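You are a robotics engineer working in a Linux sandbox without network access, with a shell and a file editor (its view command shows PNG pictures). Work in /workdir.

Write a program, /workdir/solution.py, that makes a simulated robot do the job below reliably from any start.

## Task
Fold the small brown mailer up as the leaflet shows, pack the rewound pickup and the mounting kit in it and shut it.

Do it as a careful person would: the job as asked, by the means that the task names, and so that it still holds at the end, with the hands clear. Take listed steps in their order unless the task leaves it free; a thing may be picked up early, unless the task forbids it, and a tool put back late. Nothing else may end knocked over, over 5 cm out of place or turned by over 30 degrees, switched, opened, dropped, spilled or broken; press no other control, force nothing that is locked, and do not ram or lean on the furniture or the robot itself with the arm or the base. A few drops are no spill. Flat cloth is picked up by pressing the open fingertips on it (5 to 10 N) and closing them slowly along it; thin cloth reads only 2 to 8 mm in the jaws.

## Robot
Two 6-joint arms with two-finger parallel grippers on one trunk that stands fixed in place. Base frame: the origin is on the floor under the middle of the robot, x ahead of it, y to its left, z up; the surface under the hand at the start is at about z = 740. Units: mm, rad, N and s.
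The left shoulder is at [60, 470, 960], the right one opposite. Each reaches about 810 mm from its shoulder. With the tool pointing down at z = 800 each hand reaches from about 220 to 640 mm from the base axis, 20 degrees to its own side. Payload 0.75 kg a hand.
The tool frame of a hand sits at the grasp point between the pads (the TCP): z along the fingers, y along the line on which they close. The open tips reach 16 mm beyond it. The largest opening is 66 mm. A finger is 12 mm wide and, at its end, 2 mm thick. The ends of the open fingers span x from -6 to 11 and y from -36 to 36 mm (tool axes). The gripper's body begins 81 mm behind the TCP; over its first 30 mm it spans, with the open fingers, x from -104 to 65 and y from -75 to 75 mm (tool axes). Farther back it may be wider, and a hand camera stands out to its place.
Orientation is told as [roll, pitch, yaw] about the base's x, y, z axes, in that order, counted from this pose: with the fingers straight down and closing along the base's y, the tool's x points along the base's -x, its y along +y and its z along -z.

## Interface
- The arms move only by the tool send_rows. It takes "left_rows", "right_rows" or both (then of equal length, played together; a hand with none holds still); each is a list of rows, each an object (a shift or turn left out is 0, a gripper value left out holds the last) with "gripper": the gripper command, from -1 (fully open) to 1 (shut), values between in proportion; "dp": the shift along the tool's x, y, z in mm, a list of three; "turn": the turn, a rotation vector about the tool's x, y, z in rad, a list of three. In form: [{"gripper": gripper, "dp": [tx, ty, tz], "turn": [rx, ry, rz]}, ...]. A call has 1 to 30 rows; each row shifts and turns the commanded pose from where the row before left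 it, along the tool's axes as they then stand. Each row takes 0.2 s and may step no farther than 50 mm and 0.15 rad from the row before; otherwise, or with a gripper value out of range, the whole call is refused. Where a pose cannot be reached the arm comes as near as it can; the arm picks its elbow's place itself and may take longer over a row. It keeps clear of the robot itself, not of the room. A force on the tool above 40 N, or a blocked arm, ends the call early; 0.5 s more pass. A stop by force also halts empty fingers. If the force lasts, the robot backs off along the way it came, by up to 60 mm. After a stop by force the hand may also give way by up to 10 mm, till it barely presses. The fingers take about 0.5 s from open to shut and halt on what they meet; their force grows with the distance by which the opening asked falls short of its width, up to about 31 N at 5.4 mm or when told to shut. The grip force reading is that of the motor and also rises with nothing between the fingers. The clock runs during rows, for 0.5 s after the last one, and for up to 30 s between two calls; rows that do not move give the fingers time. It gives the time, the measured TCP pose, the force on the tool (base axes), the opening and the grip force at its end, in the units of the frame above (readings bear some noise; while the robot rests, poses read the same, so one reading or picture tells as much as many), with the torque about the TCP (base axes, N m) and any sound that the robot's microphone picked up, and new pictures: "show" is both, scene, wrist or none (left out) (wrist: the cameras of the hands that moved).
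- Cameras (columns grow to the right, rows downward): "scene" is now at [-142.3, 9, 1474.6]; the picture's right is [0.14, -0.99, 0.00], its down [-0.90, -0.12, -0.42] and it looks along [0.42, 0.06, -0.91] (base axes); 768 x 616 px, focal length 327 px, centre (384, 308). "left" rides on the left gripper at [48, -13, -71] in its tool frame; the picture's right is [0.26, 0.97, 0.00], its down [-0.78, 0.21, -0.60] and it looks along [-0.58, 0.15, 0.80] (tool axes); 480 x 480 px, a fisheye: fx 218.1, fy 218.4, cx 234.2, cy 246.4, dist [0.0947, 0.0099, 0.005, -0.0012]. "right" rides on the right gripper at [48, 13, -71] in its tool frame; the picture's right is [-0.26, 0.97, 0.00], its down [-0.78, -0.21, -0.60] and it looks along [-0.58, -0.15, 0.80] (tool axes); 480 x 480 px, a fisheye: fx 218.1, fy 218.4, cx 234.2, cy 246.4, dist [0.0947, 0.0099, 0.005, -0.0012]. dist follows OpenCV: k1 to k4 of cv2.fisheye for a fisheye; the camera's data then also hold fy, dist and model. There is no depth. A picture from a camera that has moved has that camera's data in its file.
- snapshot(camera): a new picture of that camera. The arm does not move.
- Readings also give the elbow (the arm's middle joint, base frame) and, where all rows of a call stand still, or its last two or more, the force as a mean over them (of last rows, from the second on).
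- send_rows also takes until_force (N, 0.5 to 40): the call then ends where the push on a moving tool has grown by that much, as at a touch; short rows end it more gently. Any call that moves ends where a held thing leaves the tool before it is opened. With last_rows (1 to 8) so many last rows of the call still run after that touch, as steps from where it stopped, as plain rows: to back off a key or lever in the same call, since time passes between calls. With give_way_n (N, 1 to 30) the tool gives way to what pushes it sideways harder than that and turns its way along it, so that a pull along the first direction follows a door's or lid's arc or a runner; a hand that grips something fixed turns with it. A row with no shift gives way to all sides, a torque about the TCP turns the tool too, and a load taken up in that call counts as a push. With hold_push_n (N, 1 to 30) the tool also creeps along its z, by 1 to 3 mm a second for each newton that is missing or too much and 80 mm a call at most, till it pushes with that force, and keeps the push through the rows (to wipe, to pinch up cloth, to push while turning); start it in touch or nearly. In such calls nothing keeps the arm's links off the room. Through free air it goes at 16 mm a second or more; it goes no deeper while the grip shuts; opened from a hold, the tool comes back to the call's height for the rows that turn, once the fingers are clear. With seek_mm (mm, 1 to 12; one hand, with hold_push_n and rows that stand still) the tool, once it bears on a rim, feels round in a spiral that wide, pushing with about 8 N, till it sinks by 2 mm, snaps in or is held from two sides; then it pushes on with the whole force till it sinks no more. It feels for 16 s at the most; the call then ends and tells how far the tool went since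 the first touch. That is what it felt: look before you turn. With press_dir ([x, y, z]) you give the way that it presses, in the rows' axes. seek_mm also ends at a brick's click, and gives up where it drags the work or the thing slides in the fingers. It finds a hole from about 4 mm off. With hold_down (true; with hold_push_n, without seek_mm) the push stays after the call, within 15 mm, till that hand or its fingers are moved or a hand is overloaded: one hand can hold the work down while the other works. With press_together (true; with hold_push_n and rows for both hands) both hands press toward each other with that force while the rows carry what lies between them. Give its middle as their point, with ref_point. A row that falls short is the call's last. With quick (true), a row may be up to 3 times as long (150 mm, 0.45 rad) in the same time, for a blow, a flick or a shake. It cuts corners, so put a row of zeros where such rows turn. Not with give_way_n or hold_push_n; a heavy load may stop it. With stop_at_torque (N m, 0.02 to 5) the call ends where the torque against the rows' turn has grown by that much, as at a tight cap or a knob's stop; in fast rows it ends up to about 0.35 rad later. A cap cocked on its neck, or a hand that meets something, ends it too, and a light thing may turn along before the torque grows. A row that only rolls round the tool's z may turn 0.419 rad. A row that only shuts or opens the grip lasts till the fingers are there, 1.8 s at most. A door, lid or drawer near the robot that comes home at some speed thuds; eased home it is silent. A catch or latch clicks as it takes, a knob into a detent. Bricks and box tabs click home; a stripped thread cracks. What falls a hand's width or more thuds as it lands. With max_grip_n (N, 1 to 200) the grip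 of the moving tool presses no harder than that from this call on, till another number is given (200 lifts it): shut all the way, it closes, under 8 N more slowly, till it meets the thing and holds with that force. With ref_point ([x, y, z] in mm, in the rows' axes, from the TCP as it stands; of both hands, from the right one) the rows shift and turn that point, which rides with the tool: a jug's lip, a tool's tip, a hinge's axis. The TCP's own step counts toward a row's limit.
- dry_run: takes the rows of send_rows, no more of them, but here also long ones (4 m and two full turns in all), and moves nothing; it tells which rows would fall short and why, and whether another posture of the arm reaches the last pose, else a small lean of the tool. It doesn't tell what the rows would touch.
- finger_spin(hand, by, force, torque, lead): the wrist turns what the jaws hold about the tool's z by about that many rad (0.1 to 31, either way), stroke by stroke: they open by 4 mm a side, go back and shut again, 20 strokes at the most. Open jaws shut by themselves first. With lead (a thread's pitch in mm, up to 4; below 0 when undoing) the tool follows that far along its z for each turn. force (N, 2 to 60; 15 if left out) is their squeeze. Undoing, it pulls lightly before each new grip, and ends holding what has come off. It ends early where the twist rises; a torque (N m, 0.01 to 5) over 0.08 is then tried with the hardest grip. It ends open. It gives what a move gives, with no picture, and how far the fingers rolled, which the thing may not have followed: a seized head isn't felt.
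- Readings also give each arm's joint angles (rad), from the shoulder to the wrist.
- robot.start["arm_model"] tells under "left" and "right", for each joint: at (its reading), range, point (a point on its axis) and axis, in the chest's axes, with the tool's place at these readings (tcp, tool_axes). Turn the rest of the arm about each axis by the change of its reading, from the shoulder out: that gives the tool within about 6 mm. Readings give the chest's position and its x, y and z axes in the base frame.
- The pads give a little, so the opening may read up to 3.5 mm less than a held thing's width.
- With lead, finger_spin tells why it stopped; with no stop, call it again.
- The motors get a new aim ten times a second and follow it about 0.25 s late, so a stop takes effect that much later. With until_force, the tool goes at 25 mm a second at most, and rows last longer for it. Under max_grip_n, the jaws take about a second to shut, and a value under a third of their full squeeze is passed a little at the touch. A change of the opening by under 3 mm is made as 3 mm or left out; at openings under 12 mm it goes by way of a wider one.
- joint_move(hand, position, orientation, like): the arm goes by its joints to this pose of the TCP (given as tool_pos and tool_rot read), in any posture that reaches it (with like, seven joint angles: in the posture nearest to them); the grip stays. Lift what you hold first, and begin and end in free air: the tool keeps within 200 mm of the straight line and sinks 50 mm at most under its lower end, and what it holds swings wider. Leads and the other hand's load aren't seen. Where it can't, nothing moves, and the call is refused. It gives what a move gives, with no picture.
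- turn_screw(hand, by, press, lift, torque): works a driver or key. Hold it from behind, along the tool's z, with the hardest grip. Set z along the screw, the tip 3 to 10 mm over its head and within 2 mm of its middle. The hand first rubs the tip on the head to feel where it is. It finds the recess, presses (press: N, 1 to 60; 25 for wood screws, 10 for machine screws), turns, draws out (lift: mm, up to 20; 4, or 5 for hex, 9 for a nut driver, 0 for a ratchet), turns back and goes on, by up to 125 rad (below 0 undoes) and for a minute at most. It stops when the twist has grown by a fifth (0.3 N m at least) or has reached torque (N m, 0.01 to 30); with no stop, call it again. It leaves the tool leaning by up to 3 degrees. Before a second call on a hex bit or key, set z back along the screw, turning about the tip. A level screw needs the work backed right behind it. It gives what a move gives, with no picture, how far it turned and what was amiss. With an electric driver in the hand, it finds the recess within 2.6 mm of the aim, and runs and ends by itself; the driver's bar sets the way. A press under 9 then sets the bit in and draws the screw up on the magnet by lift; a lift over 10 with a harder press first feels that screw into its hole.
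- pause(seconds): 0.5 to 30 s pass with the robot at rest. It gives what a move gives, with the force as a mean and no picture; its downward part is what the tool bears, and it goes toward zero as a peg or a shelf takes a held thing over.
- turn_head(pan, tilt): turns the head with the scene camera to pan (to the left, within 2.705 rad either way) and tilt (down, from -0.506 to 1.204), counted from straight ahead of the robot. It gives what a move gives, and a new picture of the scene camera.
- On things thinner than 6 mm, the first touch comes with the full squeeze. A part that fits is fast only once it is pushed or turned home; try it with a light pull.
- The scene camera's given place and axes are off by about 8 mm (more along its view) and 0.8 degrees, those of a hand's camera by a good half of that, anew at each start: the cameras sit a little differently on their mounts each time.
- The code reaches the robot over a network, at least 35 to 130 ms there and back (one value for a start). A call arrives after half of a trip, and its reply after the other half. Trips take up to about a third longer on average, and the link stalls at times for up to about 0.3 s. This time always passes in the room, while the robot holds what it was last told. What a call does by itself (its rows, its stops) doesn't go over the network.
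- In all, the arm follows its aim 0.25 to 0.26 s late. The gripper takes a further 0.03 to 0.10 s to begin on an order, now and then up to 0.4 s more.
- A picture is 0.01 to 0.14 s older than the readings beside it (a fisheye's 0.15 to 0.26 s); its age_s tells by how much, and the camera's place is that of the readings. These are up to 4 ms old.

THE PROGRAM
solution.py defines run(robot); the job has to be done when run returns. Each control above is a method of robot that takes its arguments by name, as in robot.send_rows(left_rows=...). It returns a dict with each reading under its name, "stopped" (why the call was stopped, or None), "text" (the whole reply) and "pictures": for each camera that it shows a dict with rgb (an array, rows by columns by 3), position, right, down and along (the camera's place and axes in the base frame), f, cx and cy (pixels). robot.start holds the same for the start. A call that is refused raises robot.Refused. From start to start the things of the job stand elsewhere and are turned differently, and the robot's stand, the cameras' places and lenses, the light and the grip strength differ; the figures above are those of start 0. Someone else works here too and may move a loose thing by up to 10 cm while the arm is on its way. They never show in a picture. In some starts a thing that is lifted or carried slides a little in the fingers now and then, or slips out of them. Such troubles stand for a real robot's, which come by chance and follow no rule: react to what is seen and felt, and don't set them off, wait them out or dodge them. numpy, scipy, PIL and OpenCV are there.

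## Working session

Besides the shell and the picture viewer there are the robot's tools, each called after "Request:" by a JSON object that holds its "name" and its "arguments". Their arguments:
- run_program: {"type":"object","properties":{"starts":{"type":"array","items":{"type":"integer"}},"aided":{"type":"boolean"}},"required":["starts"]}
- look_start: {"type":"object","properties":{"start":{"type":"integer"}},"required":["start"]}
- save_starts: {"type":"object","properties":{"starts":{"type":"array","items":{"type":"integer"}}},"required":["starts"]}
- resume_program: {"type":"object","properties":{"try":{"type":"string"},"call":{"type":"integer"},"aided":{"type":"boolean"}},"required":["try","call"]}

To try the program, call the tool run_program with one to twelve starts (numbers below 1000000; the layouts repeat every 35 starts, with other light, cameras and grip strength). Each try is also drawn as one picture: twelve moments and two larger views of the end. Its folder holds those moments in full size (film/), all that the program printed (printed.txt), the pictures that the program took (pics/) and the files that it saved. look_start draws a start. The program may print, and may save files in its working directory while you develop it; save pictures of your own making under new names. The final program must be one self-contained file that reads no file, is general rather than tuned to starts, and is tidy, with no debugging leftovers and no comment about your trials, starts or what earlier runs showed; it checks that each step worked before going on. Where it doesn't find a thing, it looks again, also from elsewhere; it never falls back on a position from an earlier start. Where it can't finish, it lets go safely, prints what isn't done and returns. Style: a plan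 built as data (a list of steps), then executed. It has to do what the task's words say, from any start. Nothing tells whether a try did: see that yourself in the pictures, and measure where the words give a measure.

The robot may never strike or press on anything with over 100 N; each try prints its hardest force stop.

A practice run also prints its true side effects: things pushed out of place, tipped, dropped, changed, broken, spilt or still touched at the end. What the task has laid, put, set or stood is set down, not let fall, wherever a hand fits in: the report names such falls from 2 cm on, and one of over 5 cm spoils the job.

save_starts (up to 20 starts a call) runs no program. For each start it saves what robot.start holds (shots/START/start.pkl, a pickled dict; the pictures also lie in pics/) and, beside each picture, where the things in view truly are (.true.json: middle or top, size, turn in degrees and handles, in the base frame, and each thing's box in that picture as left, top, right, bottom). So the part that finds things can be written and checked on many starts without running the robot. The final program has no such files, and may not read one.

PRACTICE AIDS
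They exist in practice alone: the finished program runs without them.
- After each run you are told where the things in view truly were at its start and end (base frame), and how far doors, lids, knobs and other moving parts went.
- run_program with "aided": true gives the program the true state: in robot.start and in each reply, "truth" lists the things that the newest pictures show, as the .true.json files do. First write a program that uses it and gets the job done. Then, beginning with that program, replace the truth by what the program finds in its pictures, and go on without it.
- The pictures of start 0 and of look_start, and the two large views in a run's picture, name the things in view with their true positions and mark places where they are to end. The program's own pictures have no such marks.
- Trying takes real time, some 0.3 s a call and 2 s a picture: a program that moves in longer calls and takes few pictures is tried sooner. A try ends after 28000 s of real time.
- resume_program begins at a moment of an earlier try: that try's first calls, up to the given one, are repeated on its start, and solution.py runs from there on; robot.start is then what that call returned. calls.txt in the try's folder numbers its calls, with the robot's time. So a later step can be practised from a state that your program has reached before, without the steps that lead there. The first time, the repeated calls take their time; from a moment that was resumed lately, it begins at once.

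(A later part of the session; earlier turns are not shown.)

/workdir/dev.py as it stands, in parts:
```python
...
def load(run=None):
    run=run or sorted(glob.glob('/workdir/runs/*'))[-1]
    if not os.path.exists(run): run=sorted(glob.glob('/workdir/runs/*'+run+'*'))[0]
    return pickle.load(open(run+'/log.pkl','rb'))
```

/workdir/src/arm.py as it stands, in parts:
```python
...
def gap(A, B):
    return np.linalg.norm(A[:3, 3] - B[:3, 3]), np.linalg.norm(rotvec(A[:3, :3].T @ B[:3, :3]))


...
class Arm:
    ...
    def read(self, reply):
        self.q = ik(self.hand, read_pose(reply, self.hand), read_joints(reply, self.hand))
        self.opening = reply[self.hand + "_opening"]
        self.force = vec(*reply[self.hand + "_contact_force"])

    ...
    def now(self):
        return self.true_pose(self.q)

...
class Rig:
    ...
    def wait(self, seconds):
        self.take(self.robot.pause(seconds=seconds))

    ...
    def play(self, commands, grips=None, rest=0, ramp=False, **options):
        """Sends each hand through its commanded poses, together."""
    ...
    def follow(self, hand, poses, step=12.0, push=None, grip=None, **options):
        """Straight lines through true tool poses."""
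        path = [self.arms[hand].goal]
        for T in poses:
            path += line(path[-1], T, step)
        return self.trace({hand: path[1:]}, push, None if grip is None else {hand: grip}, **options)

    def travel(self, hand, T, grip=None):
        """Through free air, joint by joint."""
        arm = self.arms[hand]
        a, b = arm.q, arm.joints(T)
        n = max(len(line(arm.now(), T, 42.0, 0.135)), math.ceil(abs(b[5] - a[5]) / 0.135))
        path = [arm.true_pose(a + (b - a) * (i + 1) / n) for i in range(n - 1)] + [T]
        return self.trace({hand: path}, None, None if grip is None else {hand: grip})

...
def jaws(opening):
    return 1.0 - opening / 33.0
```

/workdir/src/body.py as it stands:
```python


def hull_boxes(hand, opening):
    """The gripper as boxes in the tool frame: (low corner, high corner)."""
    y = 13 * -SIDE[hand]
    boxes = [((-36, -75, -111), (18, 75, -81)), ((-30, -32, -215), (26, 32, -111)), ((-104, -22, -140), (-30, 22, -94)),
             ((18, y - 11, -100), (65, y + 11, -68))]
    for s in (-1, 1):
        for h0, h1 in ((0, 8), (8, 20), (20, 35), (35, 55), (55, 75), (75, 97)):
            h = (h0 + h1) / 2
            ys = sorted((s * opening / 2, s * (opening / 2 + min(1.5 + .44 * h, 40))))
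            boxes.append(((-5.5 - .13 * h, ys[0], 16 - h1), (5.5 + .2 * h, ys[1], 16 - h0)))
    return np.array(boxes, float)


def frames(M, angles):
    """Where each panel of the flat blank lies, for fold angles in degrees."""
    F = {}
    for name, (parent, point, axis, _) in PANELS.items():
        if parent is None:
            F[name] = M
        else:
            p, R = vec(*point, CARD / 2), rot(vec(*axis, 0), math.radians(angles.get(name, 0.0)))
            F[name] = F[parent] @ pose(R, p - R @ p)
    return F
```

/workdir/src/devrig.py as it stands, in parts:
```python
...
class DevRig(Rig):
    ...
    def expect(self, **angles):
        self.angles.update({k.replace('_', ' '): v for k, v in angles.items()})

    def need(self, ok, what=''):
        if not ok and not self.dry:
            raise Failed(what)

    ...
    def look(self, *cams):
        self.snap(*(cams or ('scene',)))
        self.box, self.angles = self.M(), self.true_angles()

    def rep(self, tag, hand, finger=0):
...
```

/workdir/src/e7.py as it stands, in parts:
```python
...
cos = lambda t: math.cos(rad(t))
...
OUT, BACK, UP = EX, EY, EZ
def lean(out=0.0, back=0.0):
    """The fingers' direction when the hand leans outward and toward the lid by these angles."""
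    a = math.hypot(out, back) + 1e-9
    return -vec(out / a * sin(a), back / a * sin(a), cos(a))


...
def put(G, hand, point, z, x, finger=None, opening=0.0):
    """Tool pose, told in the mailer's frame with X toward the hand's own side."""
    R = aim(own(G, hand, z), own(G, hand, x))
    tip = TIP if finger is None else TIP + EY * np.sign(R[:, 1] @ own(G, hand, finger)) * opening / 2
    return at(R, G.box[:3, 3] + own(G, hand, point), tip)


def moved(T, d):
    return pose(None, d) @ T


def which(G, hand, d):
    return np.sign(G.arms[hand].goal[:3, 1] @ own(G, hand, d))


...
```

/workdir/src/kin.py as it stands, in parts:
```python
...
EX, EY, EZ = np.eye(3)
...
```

```bash
cd /workdir && cat src/e7.py src/e8.py
```

```text
rad = math.radians
cos = lambda t: math.cos(rad(t))
sin = lambda t: math.sin(rad(t))
OUT, BACK, UP = EX, EY, EZ


def lean(out=0.0, back=0.0):
    """The fingers' direction when the hand leans outward and toward the lid by these angles."""
    a = math.hypot(out, back) + 1e-9
    return -vec(out / a * sin(a), back / a * sin(a), cos(a))


def own(G, hand, v):
    return G.box[:3, :3] @ (np.asarray(v, float) * vec(-SIDE[hand], 1, 1))


def put(G, hand, point, z, x, finger=None, opening=0.0):
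    """Tool pose, told in the mailer's frame with X toward the hand's own side."""
    R = aim(own(G, hand, z), own(G, hand, x))
    tip = TIP if finger is None else TIP + EY * np.sign(R[:, 1] @ own(G, hand, finger)) * opening / 2
    return at(R, G.box[:3, 3] + own(G, hand, point), tip)


def moved(T, d):
    return pose(None, d) @ T


def which(G, hand, d):
    return np.sign(G.arms[hand].goal[:3, 1] @ own(G, hand, d))


def begin(G):
    G.cal7()
    G.look()
    for h in SIDE:
        G.sync(h, at(aim(-EZ, -EY * SIDE[h]), (330, 230 * SIDE[h], 900)))


def slide(G, hand, A, B, z, push=8):
    """A, B: tool poses with the tips on the table's level."""
    G.travel(hand, moved(A, EZ * (z + 40)), grip=-1)
    G.follow(hand, [moved(A, EZ * (z + 10))], step=15)
    G.follow(hand, [moved(A, EZ * (z - 3))], step=5)
    G.follow(hand, [moved(B, EZ * (z - 2))], step=10, push=-EZ * push); G.rep('slide', hand)
    G.follow(hand, [moved(B, EZ * (z + 70))], step=25)


def board(G, y):
    p, k = G.truth['rewound pickup'], G.truth['mounting kit']
    u = unit(vec(*p['centre']) - k['centre']) * vec(1, 1, 0)
    c = vec(*k['centre'][:2], 740) + u * 45
    R = aim(-EZ, u * np.sign(u[1]))
    slide(G, 'right', at(R, c), at(R, (c[0], y, 740)), 8)
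    G.look()
    G.say([G.truth[n]['centre'] + [G.truth[n]['yaw']] for n in ('rewound pickup', 'mounting kit')])


def drag(G, x, y, yaw, pin=(103, 80)):
    W = pose(rot(EZ, rad(yaw)), (x, y, 740))
    for _ in range(3):
        G.look()
        if gap(G.box, W)[0] < 10 and gap(G.box, W)[1] < .06:
            break
        P = lambda h, M, z: at(aim(vec(0, -.55 * SIDE[h], -1), EY * -SIDE[h]), apply(M, (-SIDE[h] * pin[0], pin[1], z)))
        for h in SIDE:
            G.travel(h, P(h, G.box, 30), grip=1)
        G.trace({h: line(G.arms[h].goal, P(h, G.box, 2), 6) for h in SIDE})
        n = len(line(G.box, W, 8, .04))
        G.trace({h: [P(h, blend(G.box, W, (i + 1) / n), 3) for i in range(n)] for h in SIDE}, -EZ * 6); G.rep('drag', 'left')
        G.box = W
        G.trace({h: line(G.arms[h].goal, P(h, W, 50), 20) for h in SIDE})


def ready(G, hand, x=BACK):
    G.travel(hand, put(G, hand, (190, -10, 120), lean(20), x))


def hold(G, hand, X, Y, z, x, opening=0):
    a = G.arms[hand]
    if apply(a.goal, TIP)[2] < 755:
        unhold(G, hand, 15)
    low = 5.5 * abs(put(G, hand, (0, 0, 0), z, x)[2, 0])
    P = lambda h: put(G, hand, (X, Y, h + low), z, x)
    G.travel(hand, moved(P(10), own(G, hand, -z * 25)), grip=jaws(opening))
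    G.follow(hand, [P(10), P(2)], step=6)
    G.relax(hand, -EZ * 20); G.rep('hold', hand)
    G.need(apply(a.now(), TIP)[2] < 740 + 8 + low, 'hold')


def unhold(G, hand, far=70):
    a = G.arms[hand]
    G.follow(hand, [moved(a.goal, EZ * 10), moved(a.goal, EZ * 10 - a.goal[:3, 2] * far)], step=20)


JAW = 42


def scoop(G, hand, panel, edge, d, x, r, top, press=11, clear=5, done=None):
    """The outer finger presses on a flat panel's edge and takes it up along its arc by friction."""
    a, d = G.arms[hand], unit(vec(*d, 0))
    P = lambda p, o=JAW: put(G, hand, vec(*edge, 0) + p, d * sin(4) - UP * cos(4), x, -d, o)
    arc = lambda t, less: d * r + (UP * sin(t) - d * cos(t)) * (r - less)
    for attempt in range(5):
        G.look()
        if done() if done else G.angles[panel] > .3 * (top - 11):
            return
        wide = 66
        G.travel(hand, P(UP * 25 - d * clear, wide), grip=jaws(wide))
        f = which(G, hand, -d)
        G.follow(hand, [P(UP * 10 - d * clear, wide), P(UP * -2 - d * clear, wide)], step=4)
        G.relax(hand, -EZ * 4); G.rep('down', hand, f)
        G.play({}, {hand: jaws(JAW)}, rest=1)
        G.follow(hand, [P(arc(0, press) - UP * 2)], step=6)
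        s, backs = 0.0, []
        while s < r * rad(top):
            s += min(3 + s / 6, 10)
            t = math.degrees(s / r)
            G.follow(hand, [P(arc(t, np.interp(t, [20, 70], [press, press / 2])))], step=4)
            backs.append((a.now()[:3, 3] - a.goal[:3, 3]) @ own(G, hand, UP * sin(t) - d * cos(t)))
            if t < 30 and backs[-1] < 2.5 and not G.dry:
                break
        G.say('      pushed back', *['%.0f' % b for b in backs]); G.rep('lifted', hand, f)
        G.follow(hand, [P(arc(t, -12)), P(arc(t, -12) + UP * 15)], step=8); G.rep('let go', hand, f)
        G.expect(**{panel: .55 * (t - 11)})
    G.need(False, 'scoop')


def ear_grip(G, hand, s, t, deep=11, L=47):
    """Tool pose astride the ear of the back (s=1) or front wall, which is raised by t."""
    u, w = vec(0, s * cos(t), sin(t)), -lean(L)
    e = unit(w - u * (u @ w))
    return put(G, hand, vec(80, s * 51.5, 1.5) + e * 35 + u * 24 - w * deep, -w, u)


def lift_ear(G, hand, wall):
    s = 1 if wall == 'back' else -1
    scoop(G, hand, '%s %s ear' % (hand, wall), (126, 76 * s), (-1, 0), -BACK, 46, 75)


def fold_wall(G, hand, wall, to=178):
    a, s = G.arms[hand], 1 if wall == 'back' else -1
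    G.look()
    P = lambda t, deep=11: ear_grip(G, hand, s, t, deep)
    G.travel(hand, moved(P(0, -35), EZ * 10), grip=jaws(26))
    G.follow(hand, [P(0, -22), P(0)], step=8); G.rep('astride', hand)
    G.play({}, {hand: 1}, rest=3); G.rep('pinch', hand)
    for ts in (np.linspace(5, 45, 6), np.linspace(52, 90, 6), np.linspace(97, 125, 4), np.linspace(130, to, 6)):
        G.follow(hand, [P(t) for t in ts], step=6); G.rep('over', hand)
    G.wait(10)
    G.follow(hand, [P(t) for t in np.linspace(to, 88, 8)], step=6); G.rep('back', hand)
    G.play({}, {hand: jaws(30)}, rest=1); G.rep('open', hand)
    G.follow(hand, [P(88, -60)], step=20); G.rep('off', hand)
    G.expect(**{wall: 88, '%s %s ear' % (hand, wall): -5})
    G.look()


def sweep_ear(G, hand, wall, to=143):
    s, name = 1 if wall == 'back' else -1, '%s %s ear' % (hand, wall)
    G.look()
    t = G.angles[wall]

    def P(phi, up=0.0):
        t1 = np.interp(phi, [10, 50, 110, 140], [t, t + 5, t + 5, t - 2])
        u, inward = vec(0, s * cos(t1), sin(t1)), vec(0, -s * sin(t1), cos(t1))
        e, m = OUT * cos(phi) + inward * sin(phi), OUT * sin(phi) - inward * cos(phi)
        front = np.interp(phi, [30, 130], [0, 17]) if s > 0 else 0
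        return put(G, hand, vec(80, s * 51.5, 1.5 + up) + u * 22 + e * 33 + m * (2.5 + 4.5 * abs(cos(phi))), lean(45, -front), BACK)
    phi = G.angles[name] - 28
    back = lambda T, d: moved(T, -T[:3, 2] * d)
    G.travel(hand, back(P(phi), 50), grip=1)
    G.follow(hand, [P(phi)], step=12); G.rep('behind', hand)
    for ps in (np.linspace(phi, 60, 7)[1:], np.linspace(72, to, 7)):
        G.follow(hand, [P(p) for p in ps], step=8); G.rep('sweep', hand)
    G.wait(10)
    G.follow(hand, [P(p) for p in np.linspace(to, 70, 6)] + [back(P(70), 70)], step=15); G.rep('off', hand)
    G.expect(**{name: 87})


def lift_side(G, hand):
    scoop(G, hand, hand + ' inner', (205.7, -22), (-1, 0), BACK, 60, 75, done=lambda: sum(G.angles[hand + k] for k in (' outer', ' top', ' inner')) > 18)


def side_point(a, b, c, rho, off):
    """A point off the inner wall's outer face, for the angles of the side's three creases."""
    d = lambda t: vec(cos(t), 0, sin(t))
    return vec(83.2, 0, 1.5) + d(a) * 59.1 + d(a + b) * 6.7 + d(a + b + c) * rho + d(a + b + c - 90) * off


def roll_side(G, hand):
    G.look()
    a0, b0, c0 = (G.angles[hand + k] for k in (' outer', ' top', ' inner'))
    P = lambda X, z, out, front, o=0.0: put(G, hand, (X, front / 5, z), lean(out, -front), -BACK, -OUT, o)
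    X0, _, z0 = side_point(a0, b0, c0, 59, 0)
    X0, z0 = X0 + 6, max(z0 - 25, 7)
    G.travel(hand, P(X0 + 30, z0 + 40, 47, 0), grip=1)
    G.follow(hand, [P(X0, z0, 47, 0)]); G.rep('before', hand)
    G.follow(hand, [P(185, 13, 47, 0), P(152, 19, 47, 0)], step=7); G.rep('up', hand)
    G.follow(hand, [P(141, 42, 45, 0), P(119, 63, 38, 0)], step=7); G.rep('up', hand)
    wide = 34
    for X, z, out, front, o in ((96, 71, 28, 0, 14), (80, 72, 22, 5, 28), (70, 68, 20, 8, 28), (67, 60, 17, 11, 25), (67, 52, 10, 18, 22), (68, 45, 0, 28, 20)):
        G.follow(hand, [P(X, z, out, front, o)], step=5, grip=jaws(o), ramp=True); G.rep('roll', hand, which(G, hand, -OUT))
        G.need(gap(G.arms[hand].now(), G.arms[hand].goal)[0] < 12)
    G.play({}, {hand: 1}, rest=3); G.rep('shut', hand)
    G.follow(hand, [P(79, 35, 0, 28)], step=3); G.rep('press', hand)
    G.follow(hand, [P(66, 42, 0, 28, 24)], step=3, grip=jaws(24)); G.rep('wider', hand)
    G.follow(hand, [P(62, 20, 0, 28, 30)], step=5, grip=jaws(30), ramp=True); G.rep('lower', hand)
    G.play({}, {hand: 1}, rest=3); G.rep('shut', hand)
    G.play({}, {hand: jaws(wide)}, rest=2); G.rep('open', hand)
    G.follow(hand, [moved(G.arms[hand].goal, -G.arms[hand].goal[:3, 2] * 70)], step=20); G.rep('off', hand)
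    G.expect(**{hand + k: 90 for k in (' outer', ' top', ' inner')})
    G.look('scene', hand)


BASE, FLAP = (69, 0, lean(49), OUT, 30), (134, 0, lean(44), OUT, 60)
STEPS = [(begin,), (board, -330), (drag, 308, 20, -90), (ready, 'left', -BACK), (hold, 'right', 69, 15, lean(47), OUT, 60),
         (lift_ear, 'left', 'back'), (hold, 'right', *FLAP), (fold_wall, 'left', 'back'), (unhold, 'right'), (drag, 385, 15, -90, (150, 0)), (ready, 'left', -BACK),
         (hold, 'right', 69, -27, lean(47), OUT, 46), (lift_ear, 'left', 'front'), (hold, 'right', *FLAP), (fold_wall, 'left', 'front'),
         (ready, 'left', BACK), (sweep_ear, 'left', 'front'), (sweep_ear, 'left', 'back'), (hold, 'right', *BASE), (ready, 'left', BACK), (lift_side, 'left'), (roll_side, 'left')
         ]
```

```bash
cd /workdir && ./o 220 | tail -40; ls runs/039*/ runs/039*/pics runs/039*/film; ls v | tail -30; cat pics.py
```

```text
104 over    l at -98 -43 26 err 3 -7 8 F -19 -21 23 op 7/32 | front=146 lfe=-38 rfe=-16 | 386 8 -91 2 lfe/-2
106 back    l at -106 -50 23 err 4 2 5 F 0 -5 7 op 2/31 | front=88 lfe=2 rfe=-13 ro=0 rt=1 | 382 10 -89  lfe/+2
107 open    l at -106 -51 20 err 3 2 2 F 1 0 4 op 30/0 |  | 382 10 -90  
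108 off     l at -161 -53 65 err -0 -1 -1 F 6 7 -9 op 30/0 |  | 382 10 -90  
-- 15 ready ['left', v] from call 109 t 188.8
-- 16 sweep_ear ['left', 'front'] from call 111 t 200.9
116 behind  l at -107 -74 23 err -0 -1 0 F -6 -4 7 op 0/25 |  | 383 10 -90  
117 sweep   l at -101 -27 23 err 0 -1 0 F -7 -9 5 op 0/23 | lfe=59 | 383 10 -90  lfe/+0
118 sweep   l at -59 -28 28 err -1 1 2 F 5 10 -8 op 0/24 | front=77 lfe=130 | 383 10 -90  lfe/+0
120 off     l at -144 -23 72 err 1 -1 0 F 6 9 -9 op 0/24 | lfe=78 | 383 10 -90  
-- 17 sweep_ear ['left', 'back'] from call 120 t 238.9
123 behind  l at -106 75 21 err -0 -1 0 F -6 -9 6 op 0/24 |  | 383 10 -90  
124 sweep   l at -102 27 25 err -2 0 0 F 4 11 -9 op 0/24 | back=87 lbe=52 | 383 10 -90  lbe/+0
125 sweep   l at -57 30 28 err 0 -1 -0 F -9 -9 6 op 0/24 | back=71 lbe=135 | 383 10 -90  lbe/+0
127 off     l at -144 15 75 err 0 -1 1 F 6 9 -9 op 0/24 | lbe=82 | 383 10 -90  
-- 18 hold ['right', 69, 0, v, v, 30] from call 127 t 260.5
131 hold    r at 67 0 9 err -0 1 -0 F -2 4 18 op 30/0 |  | 383 10 -90  
-- 19 ready ['left', v] from call 131 t 265.3
-- 20 lift_side ['left'] from call 134 t 283.4
138 down    l at -212 -23 -1 err -0 -0 -0 F -3 -2 3 op 66/0 |  | 383 10 -90  lo/+0 lt/+0
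      pushed back 6 6 6 6 6 6 5 4 3 2 1 2
152 lifted  l at -160 -23 55 err -2 1 2 F -12 -8 2 op 42/2 | li=61 lt=16 | 384 7 -90  li/-0
153 let go  l at -162 -23 87 err -1 1 1 F -1 -0 -7 op 42/0 | li=28 lt=3 | 384 7 -90  
-- 21 roll_side ['left'] from call 154 t 303.1
157 before  l at -206 -0 8 err -0 -0 1 F -4 -7 6 op 0/23 |  | 384 7 -90  
158 up      l at -153 0 20 err -1 0 1 F -5 -5 1 op 0/22 | li=48 lo=6 lt=12 | 384 7 -90  li/-3
159 up      l at -120 1 63 err -1 1 -0 F -3 0 -7 op 0/23 | li=35 lo=54 | 384 7 -90  li/-0
160 roll    l at -97 2 73 err -1 2 2 F -9 -8 3 op 14/0 | lfe=84 lo=74 lt=8 | 384 7 -90  li/-0
161 roll    l at -79 1 73 err 1 0 1 F -6 -6 4 op 28/0 | lbe=88 lfe=88 li=45 lo=85 lt=12 | 384 7 -90  li/-0
162 roll    l at -69 2 72 err 1 0 4 F -11 -9 7 op 28/0 | lbe=98 lfe=102 lo=93 | 384 7 -90  li/-0
163 roll    l at -64 2 65 err 3 -0 5 F -11 -12 8 op 25/0 | lbe=103 lfe=108 li=57 lt=33 | 384 7 -90  li/-0
164 roll    l at -63 3 59 err 4 -0 6 F -10 -7 8 op 22/1 | lfe=96 lt=60 | 384 7 -90  lo/+0 li/-0
165 roll    l at -62 5 54 err 6 -1 9 F -11 -8 10 op 20/2 | lbe=99 li=78 lt=57 | 384 7 -90  lo/+0 lt/+0 li/-0
166 shut    l at -76 5 53 err 2 1 8 F -5 -6 14 op 13/31 | lbe=95 li=110 lt=43 | 385 7 -91  lo/+0 lt/+1 li/-0
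167 press   l at -76 5 54 err 3 2 19 F -4 -10 31 op 13/31 |  | 385 7 -91  lo/+0 lt/+1 li/-0
168 wider   l at -75 3 44 err 4 -1 2 F 9 4 -7 op 24/1 | lbe=89 lfe=89 li=101 lo=89 lt=46 | 385 7 -91  lo/+2 lt/+2 li/-0
169 lower   l at -72 5 26 err 6 1 6 F -6 -5 8 op 31/1 | li=109 | 385 7 -91  lt/+3 li/-0
170 shut    l at -75 5 25 err 3 1 5 F -7 -6 14 op 18/31 | li=118 | 385 6 -91  lo/+3 lt/+3 li/-0
171 open    l at -72 5 25 err 6 1 5 F -3 -3 5 op 34/1 | li=110 lt=42 | 385 6 -91  li/-0
172 off     l at -78 -28 81 err -0 -0 -0 F 10 7 -7 op 34/0 | lbe=82 lfe=78 li=68 lo=54 lt=30 | 385 7 -91  
runs/039_start7/:
calls.txt
film
film.png
log.pkl
out.txt
pics
printed.txt
solution.py

runs/039_start7/film:
00_27s.png
01_48s.png
02_69s.png
03_94s.png
04_111s.png
05_130s.png
06_152s.png
07_189s.png
08_236s.png
09_272s.png
10_303s.png
11_333s.png

runs/039_start7/pics:
064_scene.json
064_scene.png
081_scene.json
081_scene.png
083_scene.json
083_scene.png
090_scene.json
090_scene.png
096_scene.json
096_scene.png
115_scene.json
115_scene.png
120_scene.json
120_scene.png
134_scene.json
134_scene.png
138_scene.json
138_scene.png
149_scene.json
149_scene.png
165_scene.json
165_scene.png
185_scene.json
185_scene.png
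186_scene.json
186_scene.png
205_scene.json
205_scene.png
206_left.json
206_left.png
a.png
all0.png
all1.png
all2.png
b.png
exec(open('/workdir/dev.py').read())
import sys
L=load(sys.argv[1] if sys.argv[1]!='-' else None);ims=[]
S=int(sys.argv[3]) if len(sys.argv)>3 else 400
for i,d in enumerate(L):
    for c,p in d.get('pics',{}).items():
        im=p['rgb']
        if c=='scene':
            u=View(p).project([350,190,790]).astype(int);im=im[max(u[1]-130,0):max(u[1]-130,0)+240,u[0]-120:u[0]+120]
        im=cv2.resize(im,(S,S),interpolation=cv2.INTER_AREA if c!='scene' else cv2.INTER_CUBIC).copy()
        cv2.putText(im,'%d %s %s'%(d.get('n',i+1),c[0],d['tag']),(3,16),0,.55,(0,255,255),2);ims.append(im)
a,b=(sys.argv[2].split(':') if len(sys.argv)>2 else ('',''))
ims=ims[int(a or 0):int(b or 999)]
save('a',grid(ims,max(1,min(len(ims),1700//S))))
```

View /workdir/start0/pics/000_scene.png

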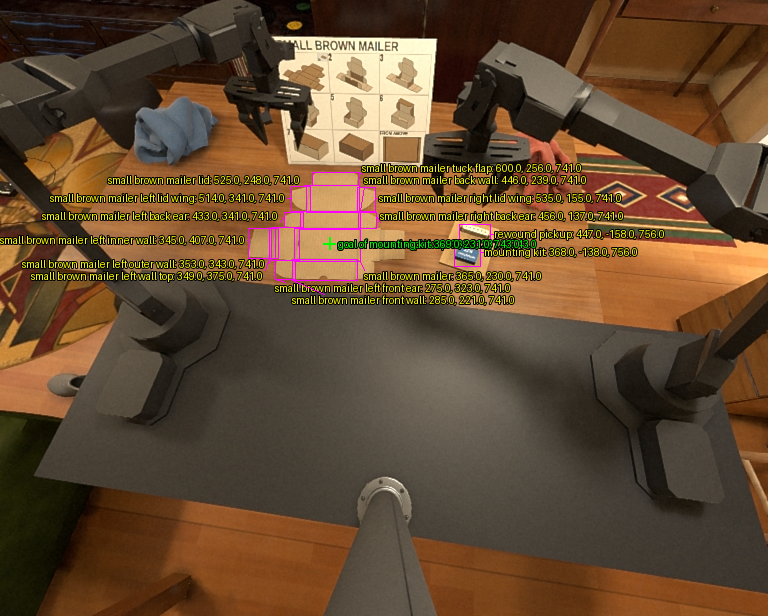

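```bash
cd /workdir && python3 - <<'E'
s=open('src/e7.py').read()
s=s.replace("+ u * 22 + e * 33 +","+ u * 13 + e * 35 +")
a=s.index('def lift_side')
s=s[:a]+'''def prop_wall(G, hand, wall):
    G.look()
    t = G.angles[wall]
    if wall == 'front':
        P = lambda t, off: put(G, hand, (66, -51.5 - 42 * cos(t) - off, 42), lean(45, -5), BACK)
    else:
        P = lambda t, off: put(G, hand, (104, 51.5 + 112 * cos(t) + off, 112), lean(45), BACK)
    back = lambda T, d: moved(T, -T[:3, 2] * d)
    G.travel(hand, back(P(t, 24), 50), grip=1)
    G.follow(hand, [P(t, 24), P(96, 8)], step=8); G.rep('prop', hand)
    G.wait(3)
    G.follow(hand, [P(90, 24), back(P(90, 24), 50)], step=12); G.rep('off', hand)
    G.expect(**{wall: 88})


'''+s[a:]
a=s.index("    for X, z, out, front, o in ((96, 71")
b=s.index("    G.play({}, {hand: jaws(wide)}, rest=2); G.rep('open', hand)\n    G.follow(hand, [moved(G.arms[hand].goal, -G.arms[hand].goal[:3, 2] * 70)]")
s=s[:a]+'''    for X, z, out, front, o in ((96, 71, 28, 0, 14), (80, 72, 22, 5, 28), (71, 68, 20, 8, 28), (68, 60, 17, 11, 25), (68, 52, 14, 14, 24), (69, 44, 8, 20, 22), (69, 34, 0, 28, 20), (69, 20, 0, 28, 20)):
        G.follow(hand, [P(X, z, out, front, o)], step=5, grip=jaws(o), ramp=True); G.rep('roll', hand, which(G, hand, -OUT))
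        G.need(gap(G.arms[hand].now(), G.arms[hand].goal)[0] < 16)
    G.play({}, {hand: 1}, rest=3); G.rep('shut', hand)
    G.follow(hand, [P(79, 8, 0, 28)], step=3); G.rep('press', hand)
    G.follow(hand, [P(79, 20, 0, 28)], step=3); G.rep('press', hand)
'''+s[b:]
open('src/e7.py','w').write(s)
s=open('src/e8.py').read()
s=s.replace("(sweep_ear, 'left', 'back'),","(sweep_ear, 'left', 'back'), (prop_wall, 'left', 'back'), (prop_wall, 'left', 'front'),")
open('src/e8.py','w').write(s)
E
./mk kin.py cam.py model.py body.py arm.py devrig.py e7.py e8.py && ./dry | grep -v board; ./mk -r 039 111 kin.py cam.py model.py body.py arm.py devrig.py e7.py e8.py
```

```text
-- 17 sweep_ear   sweep_ear:788 l:lw/rail 0
-- 18 prop_wall   prop_wall:804 l:JOINT5 -3
-- 18 prop_wall   prop_wall:805 l:JOINT5 -3
-- 18 prop_wall   prop_wall:807 l:JOINT5 -3
-- 19 prop_wall   prop_wall:805 l:PLATE 24
-- 20 hold   hold:702 r:rw/rail 0
```

Request:
{"name": "resume_program", "arguments": {"try": "039_start7", "call": 111, "aided": true}}

```text
start 7: the program ran to its end; ended at 353 s after 73 calls; force stops 0; side effects: parcel goods was pushed out of place; pickup mailer is still touched; picture: runs/040_start7/film.png
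truly, at the start (base frame, mm): small brown mailer middle [302.0, 68.0, 741.0], turned -88.0 degrees; rewound pickup middle [410.0, -174.0, 756.0], turned 130.0 degrees; small brown mailer inside top [306.0, 68.0, 743.0], turned -88.0 degrees; mounting kit middle [347.0, -226.0, 756.0], turned 130.0 degrees; small brown mailer back wall middle [383.0, 71.0, 741.0], turned to -0.0 degrees (shut 90.0, open 0.0); small brown mailer left back ear middle [378.0, 173.0, 741.0], turned to 0.0 degrees (shut 90.0, open 0.0); small brown mailer left outer wall middle [298.0, 181.0, 741.0], turned to -0.0 degrees (shut 90.0, open 0.0); small brown mailer front wall middle [222.0, 65.0, 741.0], turned to 0.0 degrees (shut 90.0, open 0.0); small brown mailer left wall top middle [297.0, 214.0, 741.0], turned to -0.0 degrees (shut 90.0, open 0.0); small brown mailer left front ear middle [219.0, 168.0, 741.0], turned to -0.0 degrees (shut 90.0, open 0.0); small brown mailer lid middle [463.0, 74.0, 741.0], turned to -0.0 degrees (shut 90.0, open 0.0); small brown mailer right back ear middle [385.0, -31.0, 741.0], turned to 0.0 degrees (shut 90.0, open 0.0); small brown mailer left lid wing middle [459.0, 167.0, 741.0], turned to 0.0 degrees (shut 90.0, open 0.0); small brown mailer left inner wall middle [296.0, 246.0, 741.0], turned to -0.0 degrees (shut 90.0, open 0.0); small brown mailer right outer wall middle [306.0, -45.0, 741.0], turned to -0.0 degrees (shut 90.0, open 0.0); small brown mailer right front ear middle [226.0, -37.0, 741.0], turned to -0.0 degrees (shut 90.0, open 0.0)
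truly, at the end (base frame, mm): small brown mailer middle [386.0, 7.0, 741.0], turned -91.0 degrees; rewound pickup middle [412.0, -306.0, 756.0], turned 126.0 degrees; small brown mailer inside top [390.0, 7.0, 743.0], turned -91.0 degrees; mounting kit middle [346.0, -354.0, 756.0], turned 126.0 degrees; small brown mailer right outer wall middle [384.0, -106.0, 742.0], turned to 0.0 degrees (shut 90.0, open 0.0); small brown mailer left wall top middle [388.0, 88.0, 802.0], turned to 69.5 degrees (shut 90.0, open 0.0); small brown mailer right back ear middle [443.0, -96.0, 769.0], turned to -12.5 degrees (shut 90.0, open 0.0); small brown mailer right front ear middle [324.0, -93.0, 769.0], turned to -12.9 degrees (shut 90.0, open 0.0); small brown mailer left front ear middle [356.0, 88.0, 772.0], turned to 89.5 degrees (shut 90.0, open 0.0); small brown mailer right wall top middle [383.0, -138.0, 742.0], turned to 0.6 degrees (shut 90.0, open 0.0); small brown mailer left inner wall middle [388.0, 84.0, 774.0], turned to 108.9 degrees (shut 90.0, open 0.0); small brown mailer left outer wall middle [388.0, 91.0, 771.0], turned to 89.8 degrees (shut 90.0, open 0.0); small brown mailer left back ear middle [419.0, 87.0, 771.0], turned to 89.5 degrees (shut 90.0, open 0.0); small brown mailer back wall middle [440.0, 6.0, 771.0], turned to 85.0 degrees (shut 90.0, open 0.0); small brown mailer left lid wing middle [447.0, 99.0, 850.0], turned to 1.5 degrees (shut 90.0, open 0.0); small brown mailer front wall middle [331.0, 9.0, 770.0], turned to 83.7 degrees (shut 90.0, open 0.0)
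truly, parts that move: small brown mailer back wall turns from 90 (shut) to 0 (open) degrees: -0 at the start, -0 to 146.2 on the way, 85 at the end; small brown mailer left back ear turns from 90 (shut) to 0 (open) degrees: 0 at the start, -38.4 to 141.2 on the way, 89.5 at the end; small brown mailer left outer wall turns from 90 (shut) to 0 (open) degrees: -0 at the start, -0 to 90.5 on the way, 89.8 at the end; small brown mailer front wall turns from 90 (shut) to 0 (open) degrees: 0 at the start, 0 to 146.4 on the way, 83.7 at the end; small brown mailer left wall top turns from 90 (shut) to 0 (open) degrees: -0 at the start, -0.1 to 91.2 on the way, 69.5 at the end; small brown mailer left front ear turns from 90 (shut) to 0 (open) degrees: -0 at the start, -38.3 to 135.7 on the way, 89.5 at the end; small brown mailer lid turns from 90 (shut) to 0 (open) degrees: -0 at the start, -0 to 2.9 on the way, 1.4 at the end; small brown mailer right back ear turns from 90 (shut) to 0 (open) degrees: 0 at the start, -27.4 to 0.3 on the way, -12.5 at the end
```

```bash
cd /workdir && ./o 220
```

```text
-- 16 sweep_ear ['left', 'front'] from call 111 t 200.9
116 behind  l at -109 -75 13 err -0 -2 -0 F -5 -5 6 op 0/25 | back=82 front=87 rbe=-12 rfe=-13 | 383 10 -90  
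117 sweep   l at -102 -25 14 err -0 -1 0 F -7 -8 6 op 0/24 | lfe=58 | 383 10 -90  lfe/+0
118 sweep   l at -57 -28 16 err -1 -0 -1 F -1 4 -7 op 0/24 | front=81 lfe=135 | 383 10 -90  lfe/+0
120 off     l at -145 -21 63 err 1 -1 -0 F 5 8 -8 op 0/24 | lfe=80 | 383 10 -90  
-- 17 sweep_ear ['left', 'back'] from call 120 t 238.7
123 behind  l at -108 74 11 err -0 -1 0 F -6 -10 6 op 0/24 |  | 383 10 -90  
124 sweep   l at -104 25 17 err -2 1 0 F 4 11 -9 op 0/24 | lbe=53 | 383 10 -90  lbe/+0
125 sweep   l at -56 28 19 err -0 -1 0 F -8 -8 6 op 0/24 | back=75 lbe=138 | 383 10 -90  lbe/+0
127 off     l at -145 12 66 err -0 -1 1 F 7 9 -9 op 0/24 | lbe=84 | 383 10 -90  
-- 18 prop_wall ['left', 'back'] from call 127 t 260.5
   ?? prop_wall:804 l:JOINT5 -3.1
   ?? prop_wall:805 l:JOINT5 -3
130 prop    l at -106 49 113 err -2 1 1 F 5 14 -6 op 0/24 | lw=5 lid=3 | 383 10 -90  
   ?? prop_wall:807 l:JOINT5 -3
132 off     l at -140 74 147 err -1 -1 -1 F 6 12 -6 op 0/24 | back=87 lw=2 | 383 10 -90  
-- 19 prop_wall ['left', 'front'] from call 132 t 271.7
   ?? prop_wall:805 l:PLATE 18
135 prop    l at -66 -60 42 err 0 -4 -0 F -10 -14 9 op 0/24 | front=93 | 384 10 -90  front/+2 lfe/+2
   ?? prop_wall:807 l:PLATE 24
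137 off     l at -101 -83 78 err 0 -2 1 F 7 7 -9 op 0/24 | front=87 | 384 10 -90  
-- 20 hold ['right', 69, 0, v, v, 30] from call 137 t 281.8
141 hold    r at 67 0 9 err -0 1 -0 F -1 -2 20 op 30/0 |  | 384 10 -90  rw/rail
-- 21 ready ['left', v] from call 141 t 286.5
-- 22 lift_side ['left'] from call 144 t 304.1
148 down    l at -212 -23 -1 err 0 -0 -0 F 1 0 3 op 66/0 |  | 384 10 -90  lt/+0
      pushed back 7 7 7 7 7 7 6 5 5 5 4 3
162 lifted  l at -160 -24 57 err -3 1 3 F -11 -10 4 op 42/1 | li=67 lt=12 | 385 8 -91  li/-0
163 let go  l at -161 -25 87 err -2 1 1 F 1 0 -8 op 42/0 | li=30 lt=2 | 385 8 -91  
-- 23 roll_side ['left'] from call 164 t 324.2
167 before  l at -207 -0 8 err -2 -0 -0 F -3 -7 6 op 0/23 |  | 385 8 -91  
168 up      l at -154 -0 19 err -2 -0 0 F -3 -3 -4 op 0/24 | li=50 lo=6 lt=9 | 385 8 -91  li/-3
169 up      l at -122 1 64 err -3 1 1 F -2 -0 -8 op 0/23 | li=40 lo=51 | 386 8 -91  li/-0
170 roll    l at -98 1 72 err -2 1 0 F -9 -11 4 op 14/0 | lbe=87 lfe=86 lo=74 | 385 8 -91  li/-0
171 roll    l at -80 1 71 err -0 0 -1 F -3 -3 -1 op 28/0 | li=51 lo=85 | 385 8 -91  li/-0
172 roll    l at -73 1 70 err -2 -0 3 F -12 -10 7 op 28/0 | lbe=90 lfe=90 lo=90 lt=15 | 386 8 -91  li/-0
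173 roll    l at -68 3 65 err 1 1 5 F -10 -8 9 op 25/0 | li=60 lt=38 | 386 8 -91  li/-0
174 roll    l at -65 4 59 err 3 2 6 F -9 -6 7 op 25/1 | lt=60 | 386 8 -91  li/-0
175 roll    l at -65 4 50 err 4 1 6 F -8 -6 5 op 22/1 | lo=87 lt=81 | 386 8 -91  lo/+0 lt/+1 li/-0
176 roll    l at -66 6 39 err 4 0 5 F -9 -6 6 op 20/1 | front=84 li=67 lt=91 | 386 8 -91  lo/+2 lt/+2 li/-0
177 roll    l at -65 7 28 err 4 2 7 F -0 -3 9 op 20/4 | li=72 | 386 8 -91  lo/+3 lt/+3 li/-0
178 shut    l at -75 7 27 err 4 2 7 F -5 -5 11 op 18/29 | li=81 lo=90 lt=83 | 386 8 -91  lo/+0 lt/+2 li/-0
179 press   l at -75 8 27 err 4 3 19 F -13 -14 27 op 17/26 | li=85 | 386 8 -91  lo/+0 lt/+3 li/-0
180 press   l at -77 7 27 err 2 2 7 F 8 6 -5 op 15/17 | li=95 lt=76 | 386 8 -91  lo/+0 lt/+3 li/-0
181 open    l at -79 7 27 err 0 2 7 F 6 5 -4 op 34/0 | li=109 lt=70 | 386 7 -91  
182 off     l at -81 -29 81 err -2 -0 -1 F 11 8 -6 op 34/0 |  | 386 7 -91  
```

```bash
cd /workdir && cat dev.py | head -40; python3 - <<'E'
import pickle
L=pickle.load(open('/workdir/runs/040_start7/log.pkl','rb'))
for d in L:
    if 'text' in d and d['n']>=177:
        t={x['name'][19:]:x.get('now') for x in d.get('truth') or [] if 'left' in x['name']}
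        print(d['n'],d['time'],d['left_opening'],d['left_gripper_force'],[k for k in d if 'sound' in k or 'heard' in k], t)
print([d for d in L if d.get('n')==180][0]['text'][:1500])
E
python3 pics.py 040 -2: 600; tail -20 runs/040_start7/calls.txt | cut -c1-200; cat runs/040_start7/printed.txt | tail
```

```text
import pickle, json, glob, os
exec(open('/workdir/src/kin.py').read()); exec(open('/workdir/src/cam.py').read())
np.set_printoptions(precision=2,suppress=True,linewidth=200)
MID={'':(0,0),'back wall':(0,81),'front wall':(0,-80.8),'left back ear':(-102.4,79.5),'left front ear':(-102.4,-79.5),'right back ear':(102.4,79.5),'right front ear':(102.4,-79.5),
'left inner wall':(-177.7,0),'right inner wall':(177.7,0),'left outer wall':(-113,0),'right outer wall':(113,0),'left wall top':(-145.7,0),'right wall top':(145.7,0),'lid':(0,160.4),'left lid wing':(-93.3,160.8),'right lid wing':(93.3,160.8),'tuck flap':(0,236)}
def flat_truth(things):
    A=[];B=[]
    for t in things:
        n=t['name']
        if n.startswith('small brown mailer') and n[19:] in MID: A.append(MID[n[19:]]);B.append(t['centre'][:2])
    A=np.array(A,float);B=np.array(B,float);a=A-A.mean(0);b=B-B.mean(0)
    th=math.atan2((a[:,0]*b[:,1]-a[:,1]*b[:,0]).sum(),(a*b).sum())
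    R=rot(EZ,th); return pose(R,np.r_[B.mean(0)-R[:2,:2]@A.mean(0),740])
def shot(i):
    d=pickle.load(open(f'/workdir/shots/{i}/start.pkl','rb'))
    th=[t for c in ['scene','left','right'] for t in json.load(open(f'/workdir/shots/{i}/pics/000_{c}.true.json'))['things']]
    return d,th
def rectify(v,M,T=None,z=3,s=2.5,xr=(-230,230),yr=(-140,290)):
    X,Y=np.meshgrid(np.arange(xr[0],xr[1],1/s),np.arange(yr[1],yr[0],-1/s))
    uv=v.project(apply(M,np.stack([X,Y,X*0+z],-1)),T).astype(np.float32)
    return cv2.remap(v.rgb,uv[...,0],uv[...,1],cv2.INTER_CUBIC)
def save(name,rgb): cv2.imwrite('/workdir/v/'+name+'.png',np.ascontiguousarray(rgb[...,::-1]))
def grid(ims,n):
    ims=list(ims)
    while len(ims)%n: ims.append(ims[0]*0)
    return np.vstack([np.hstack(ims[i:i+n]) for i in range(0,len(ims),n)])
exec(open('/workdir/src/model.py').read())
exec(open('/workdir/src/arm.py').read())
def load(run=None):
    run=run or sorted(glob.glob('/workdir/runs/*'))[-1]
    if not os.path.exists(run): run=sorted(glob.glob('/workdir/runs/*'+run+'*'))[0]
    return pickle.load(open(run+'/log.pkl','rb'))
177 345.9 20.5 4.1 [] {'left inner wall': 72.1, 'left outer wall': 88.9, 'left wall top': 91.0, 'left front ear': 89.3, 'left back ear': 89.3, 'left lid wing': 1.5}
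178 347.5 18.0 28.9 [] {'left inner wall': 81.4, 'left outer wall': 90.3, 'left wall top': 83.3, 'left front ear': 89.8, 'left back ear': 89.8, 'left lid wing': 1.5}
179 348.9 17.3 25.9 [] {'left inner wall': 85.0, 'left outer wall': 90.4, 'left wall top': 80.8, 'left front ear': 90.0, 'left back ear': 90.0, 'left lid wing': 1.5}
180 350.3 14.8 16.8 [] {'left inner wall': 94.6, 'left outer wall': 89.6, 'left wall top': 75.5, 'left front ear': 89.4, 'left back ear': 89.4, 'left lid wing': 1.5}
181 351.7 33.5 0.0 [] {'left inner wall': 108.9, 'left outer wall': 89.8, 'left wall top': 69.5, 'left front ear': 89.5, 'left back ear': 89.5, 'left lid wing': 1.5}
182 353.1 33.5 0.1 [] {'left wall top': 69.5, 'left front ear': 89.5, 'left inner wall': 108.9, 'left outer wall': 89.8, 'left back ear': 89.5, 'left lid wing': 1.5}
time: 350.3
left_tool_pos: [398.8, 97.2, 782.3]
left_tool_rot: [0.026, -0.513, 0.024]
left_contact_force: [5.8, -8.2, -5.0]
left_moment: [-0.53, -0.11, -0.18]
left_opening: 14.8
left_gripper_force: 16.8
left_joint angles: [1.005, 0.66, 0.0, 1.66, -0.731, 0.705, 1.578]
left_elbow: [184.0, 275.2, 1161.1]
right_tool_pos: [389.8, -72.3, 763.3]
right_tool_rot: [-0.017, -0.88, 1.59]
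right_contact_force: [-1.4, -0.2, 20.5]
right_moment: [0.01, -0.07, -0.06]
right_opening: 29.5
right_gripper_force: 0.0
right_joint angles: [0.637, 0.737, 0.0, 1.826, 1.628, 0.667, -2.368]
right_elbow: [257.9, -323.9, 1142.0]
left joints allow a turn about the tool's z of: [4.538, -1.396]
chest position: [-0.3, 0.0, 959.9]
chest axes: [[1.0, 0.0, 0.0003], [0.0, 1.0, 0.0], [-0.0003, 0.0, 1.0]]
head pan, tilt: [-0.026, 1.098]
165 324.4 s snapshot
166 329.9 s send_rows
167 331.5 s send_rows
168 333.7 s send_rows
169 336.1 s send_rows
170 338.3 s send_rows
171 339.4 s send_rows
172 340.5 s send_rows
173 341.5 s send_rows
174 342.6 s send_rows
175 343.6 s send_rows
176 344.8 s send_rows
177 345.9 s send_rows
178 347.5 s send_rows
179 348.9 s send_rows
180 350.3 s send_rows
181 351.7 s send_rows
182 353.1 s send_rows
183 353.2 s snapshot
184 353.3 s snapshot
```

View /workdir/v/a.png

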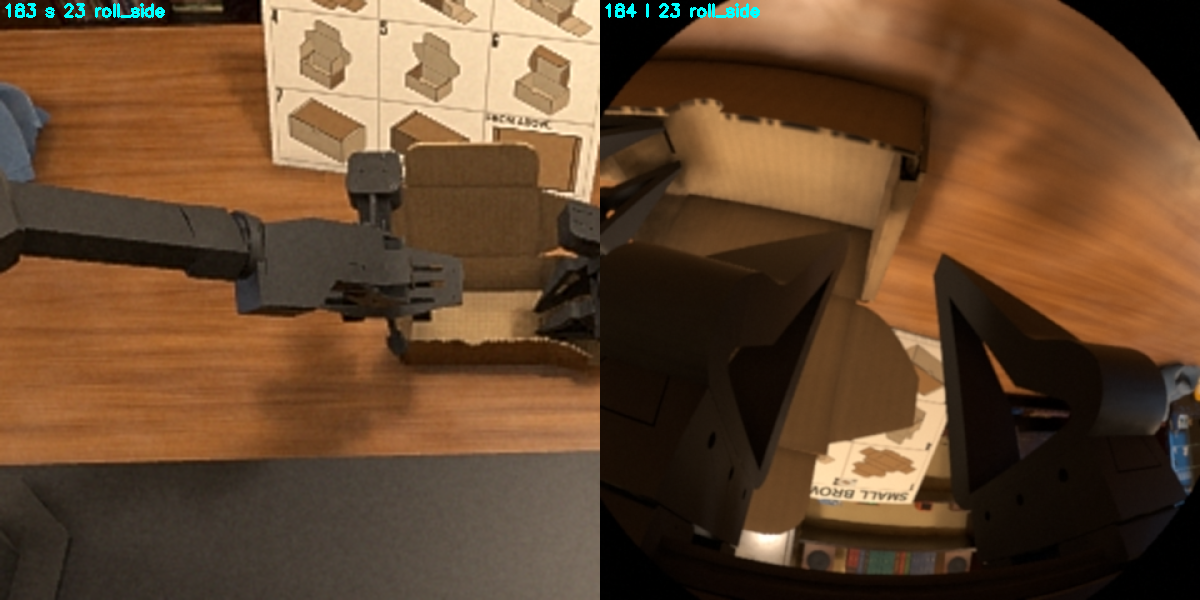

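View /workdir/runs/040_start7/film.png

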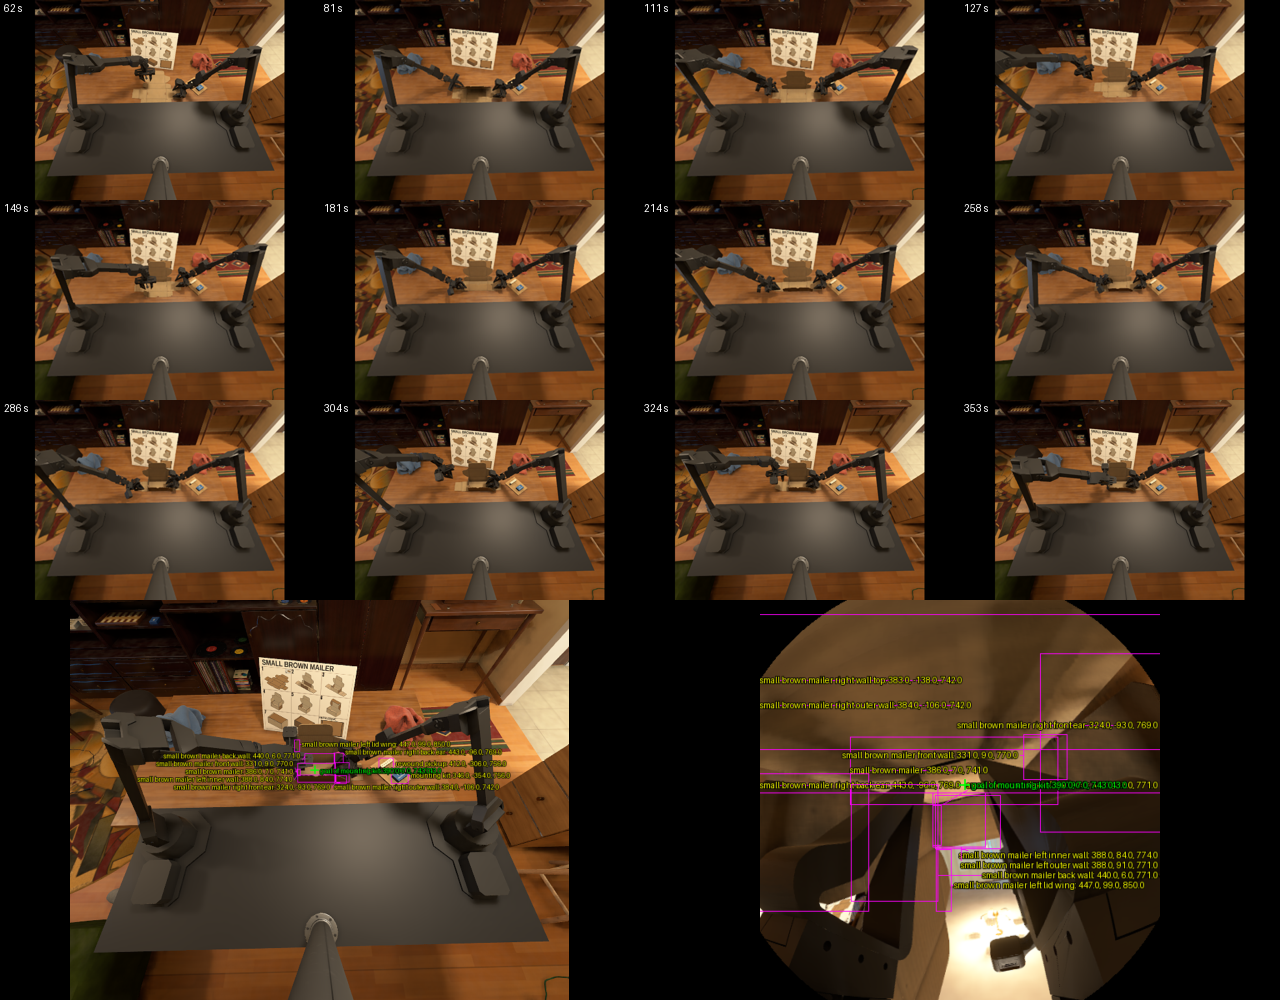

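```bash
cd /workdir
python3 - <<'E'
s=open('src/e7.py').read()
s+='''def press_top(G, hand):
    G.look()
    P = lambda z: put(G, hand, (78.5, 0, z), lean(0, -20), -BACK)
    G.follow(hand, [P(82)], grip=1)
    G.play({}, {hand: 1}, rest=2)
    G.follow(hand, [P(68)], step=5); G.rep('above', hand)
    for f in (3, 8, 14, 20, 26):
        G.follow(hand, [P(62)], step=3, push=-EZ * f); G.rep('press', hand)
    G.follow(hand, [P(90)], step=10); G.rep('off', hand)
    G.look('scene', hand)


'''
open('src/e7.py','w').write(s)
s=open('src/e8.py').read()
s=s.replace("(roll_side, 'left')","(roll_side, 'left'), (press_top, 'left')")
open('src/e8.py','w').write(s)
E
./mk -r 040 184 kin.py cam.py model.py body.py arm.py devrig.py e7.py e8.py
```

```text
(no output)
```

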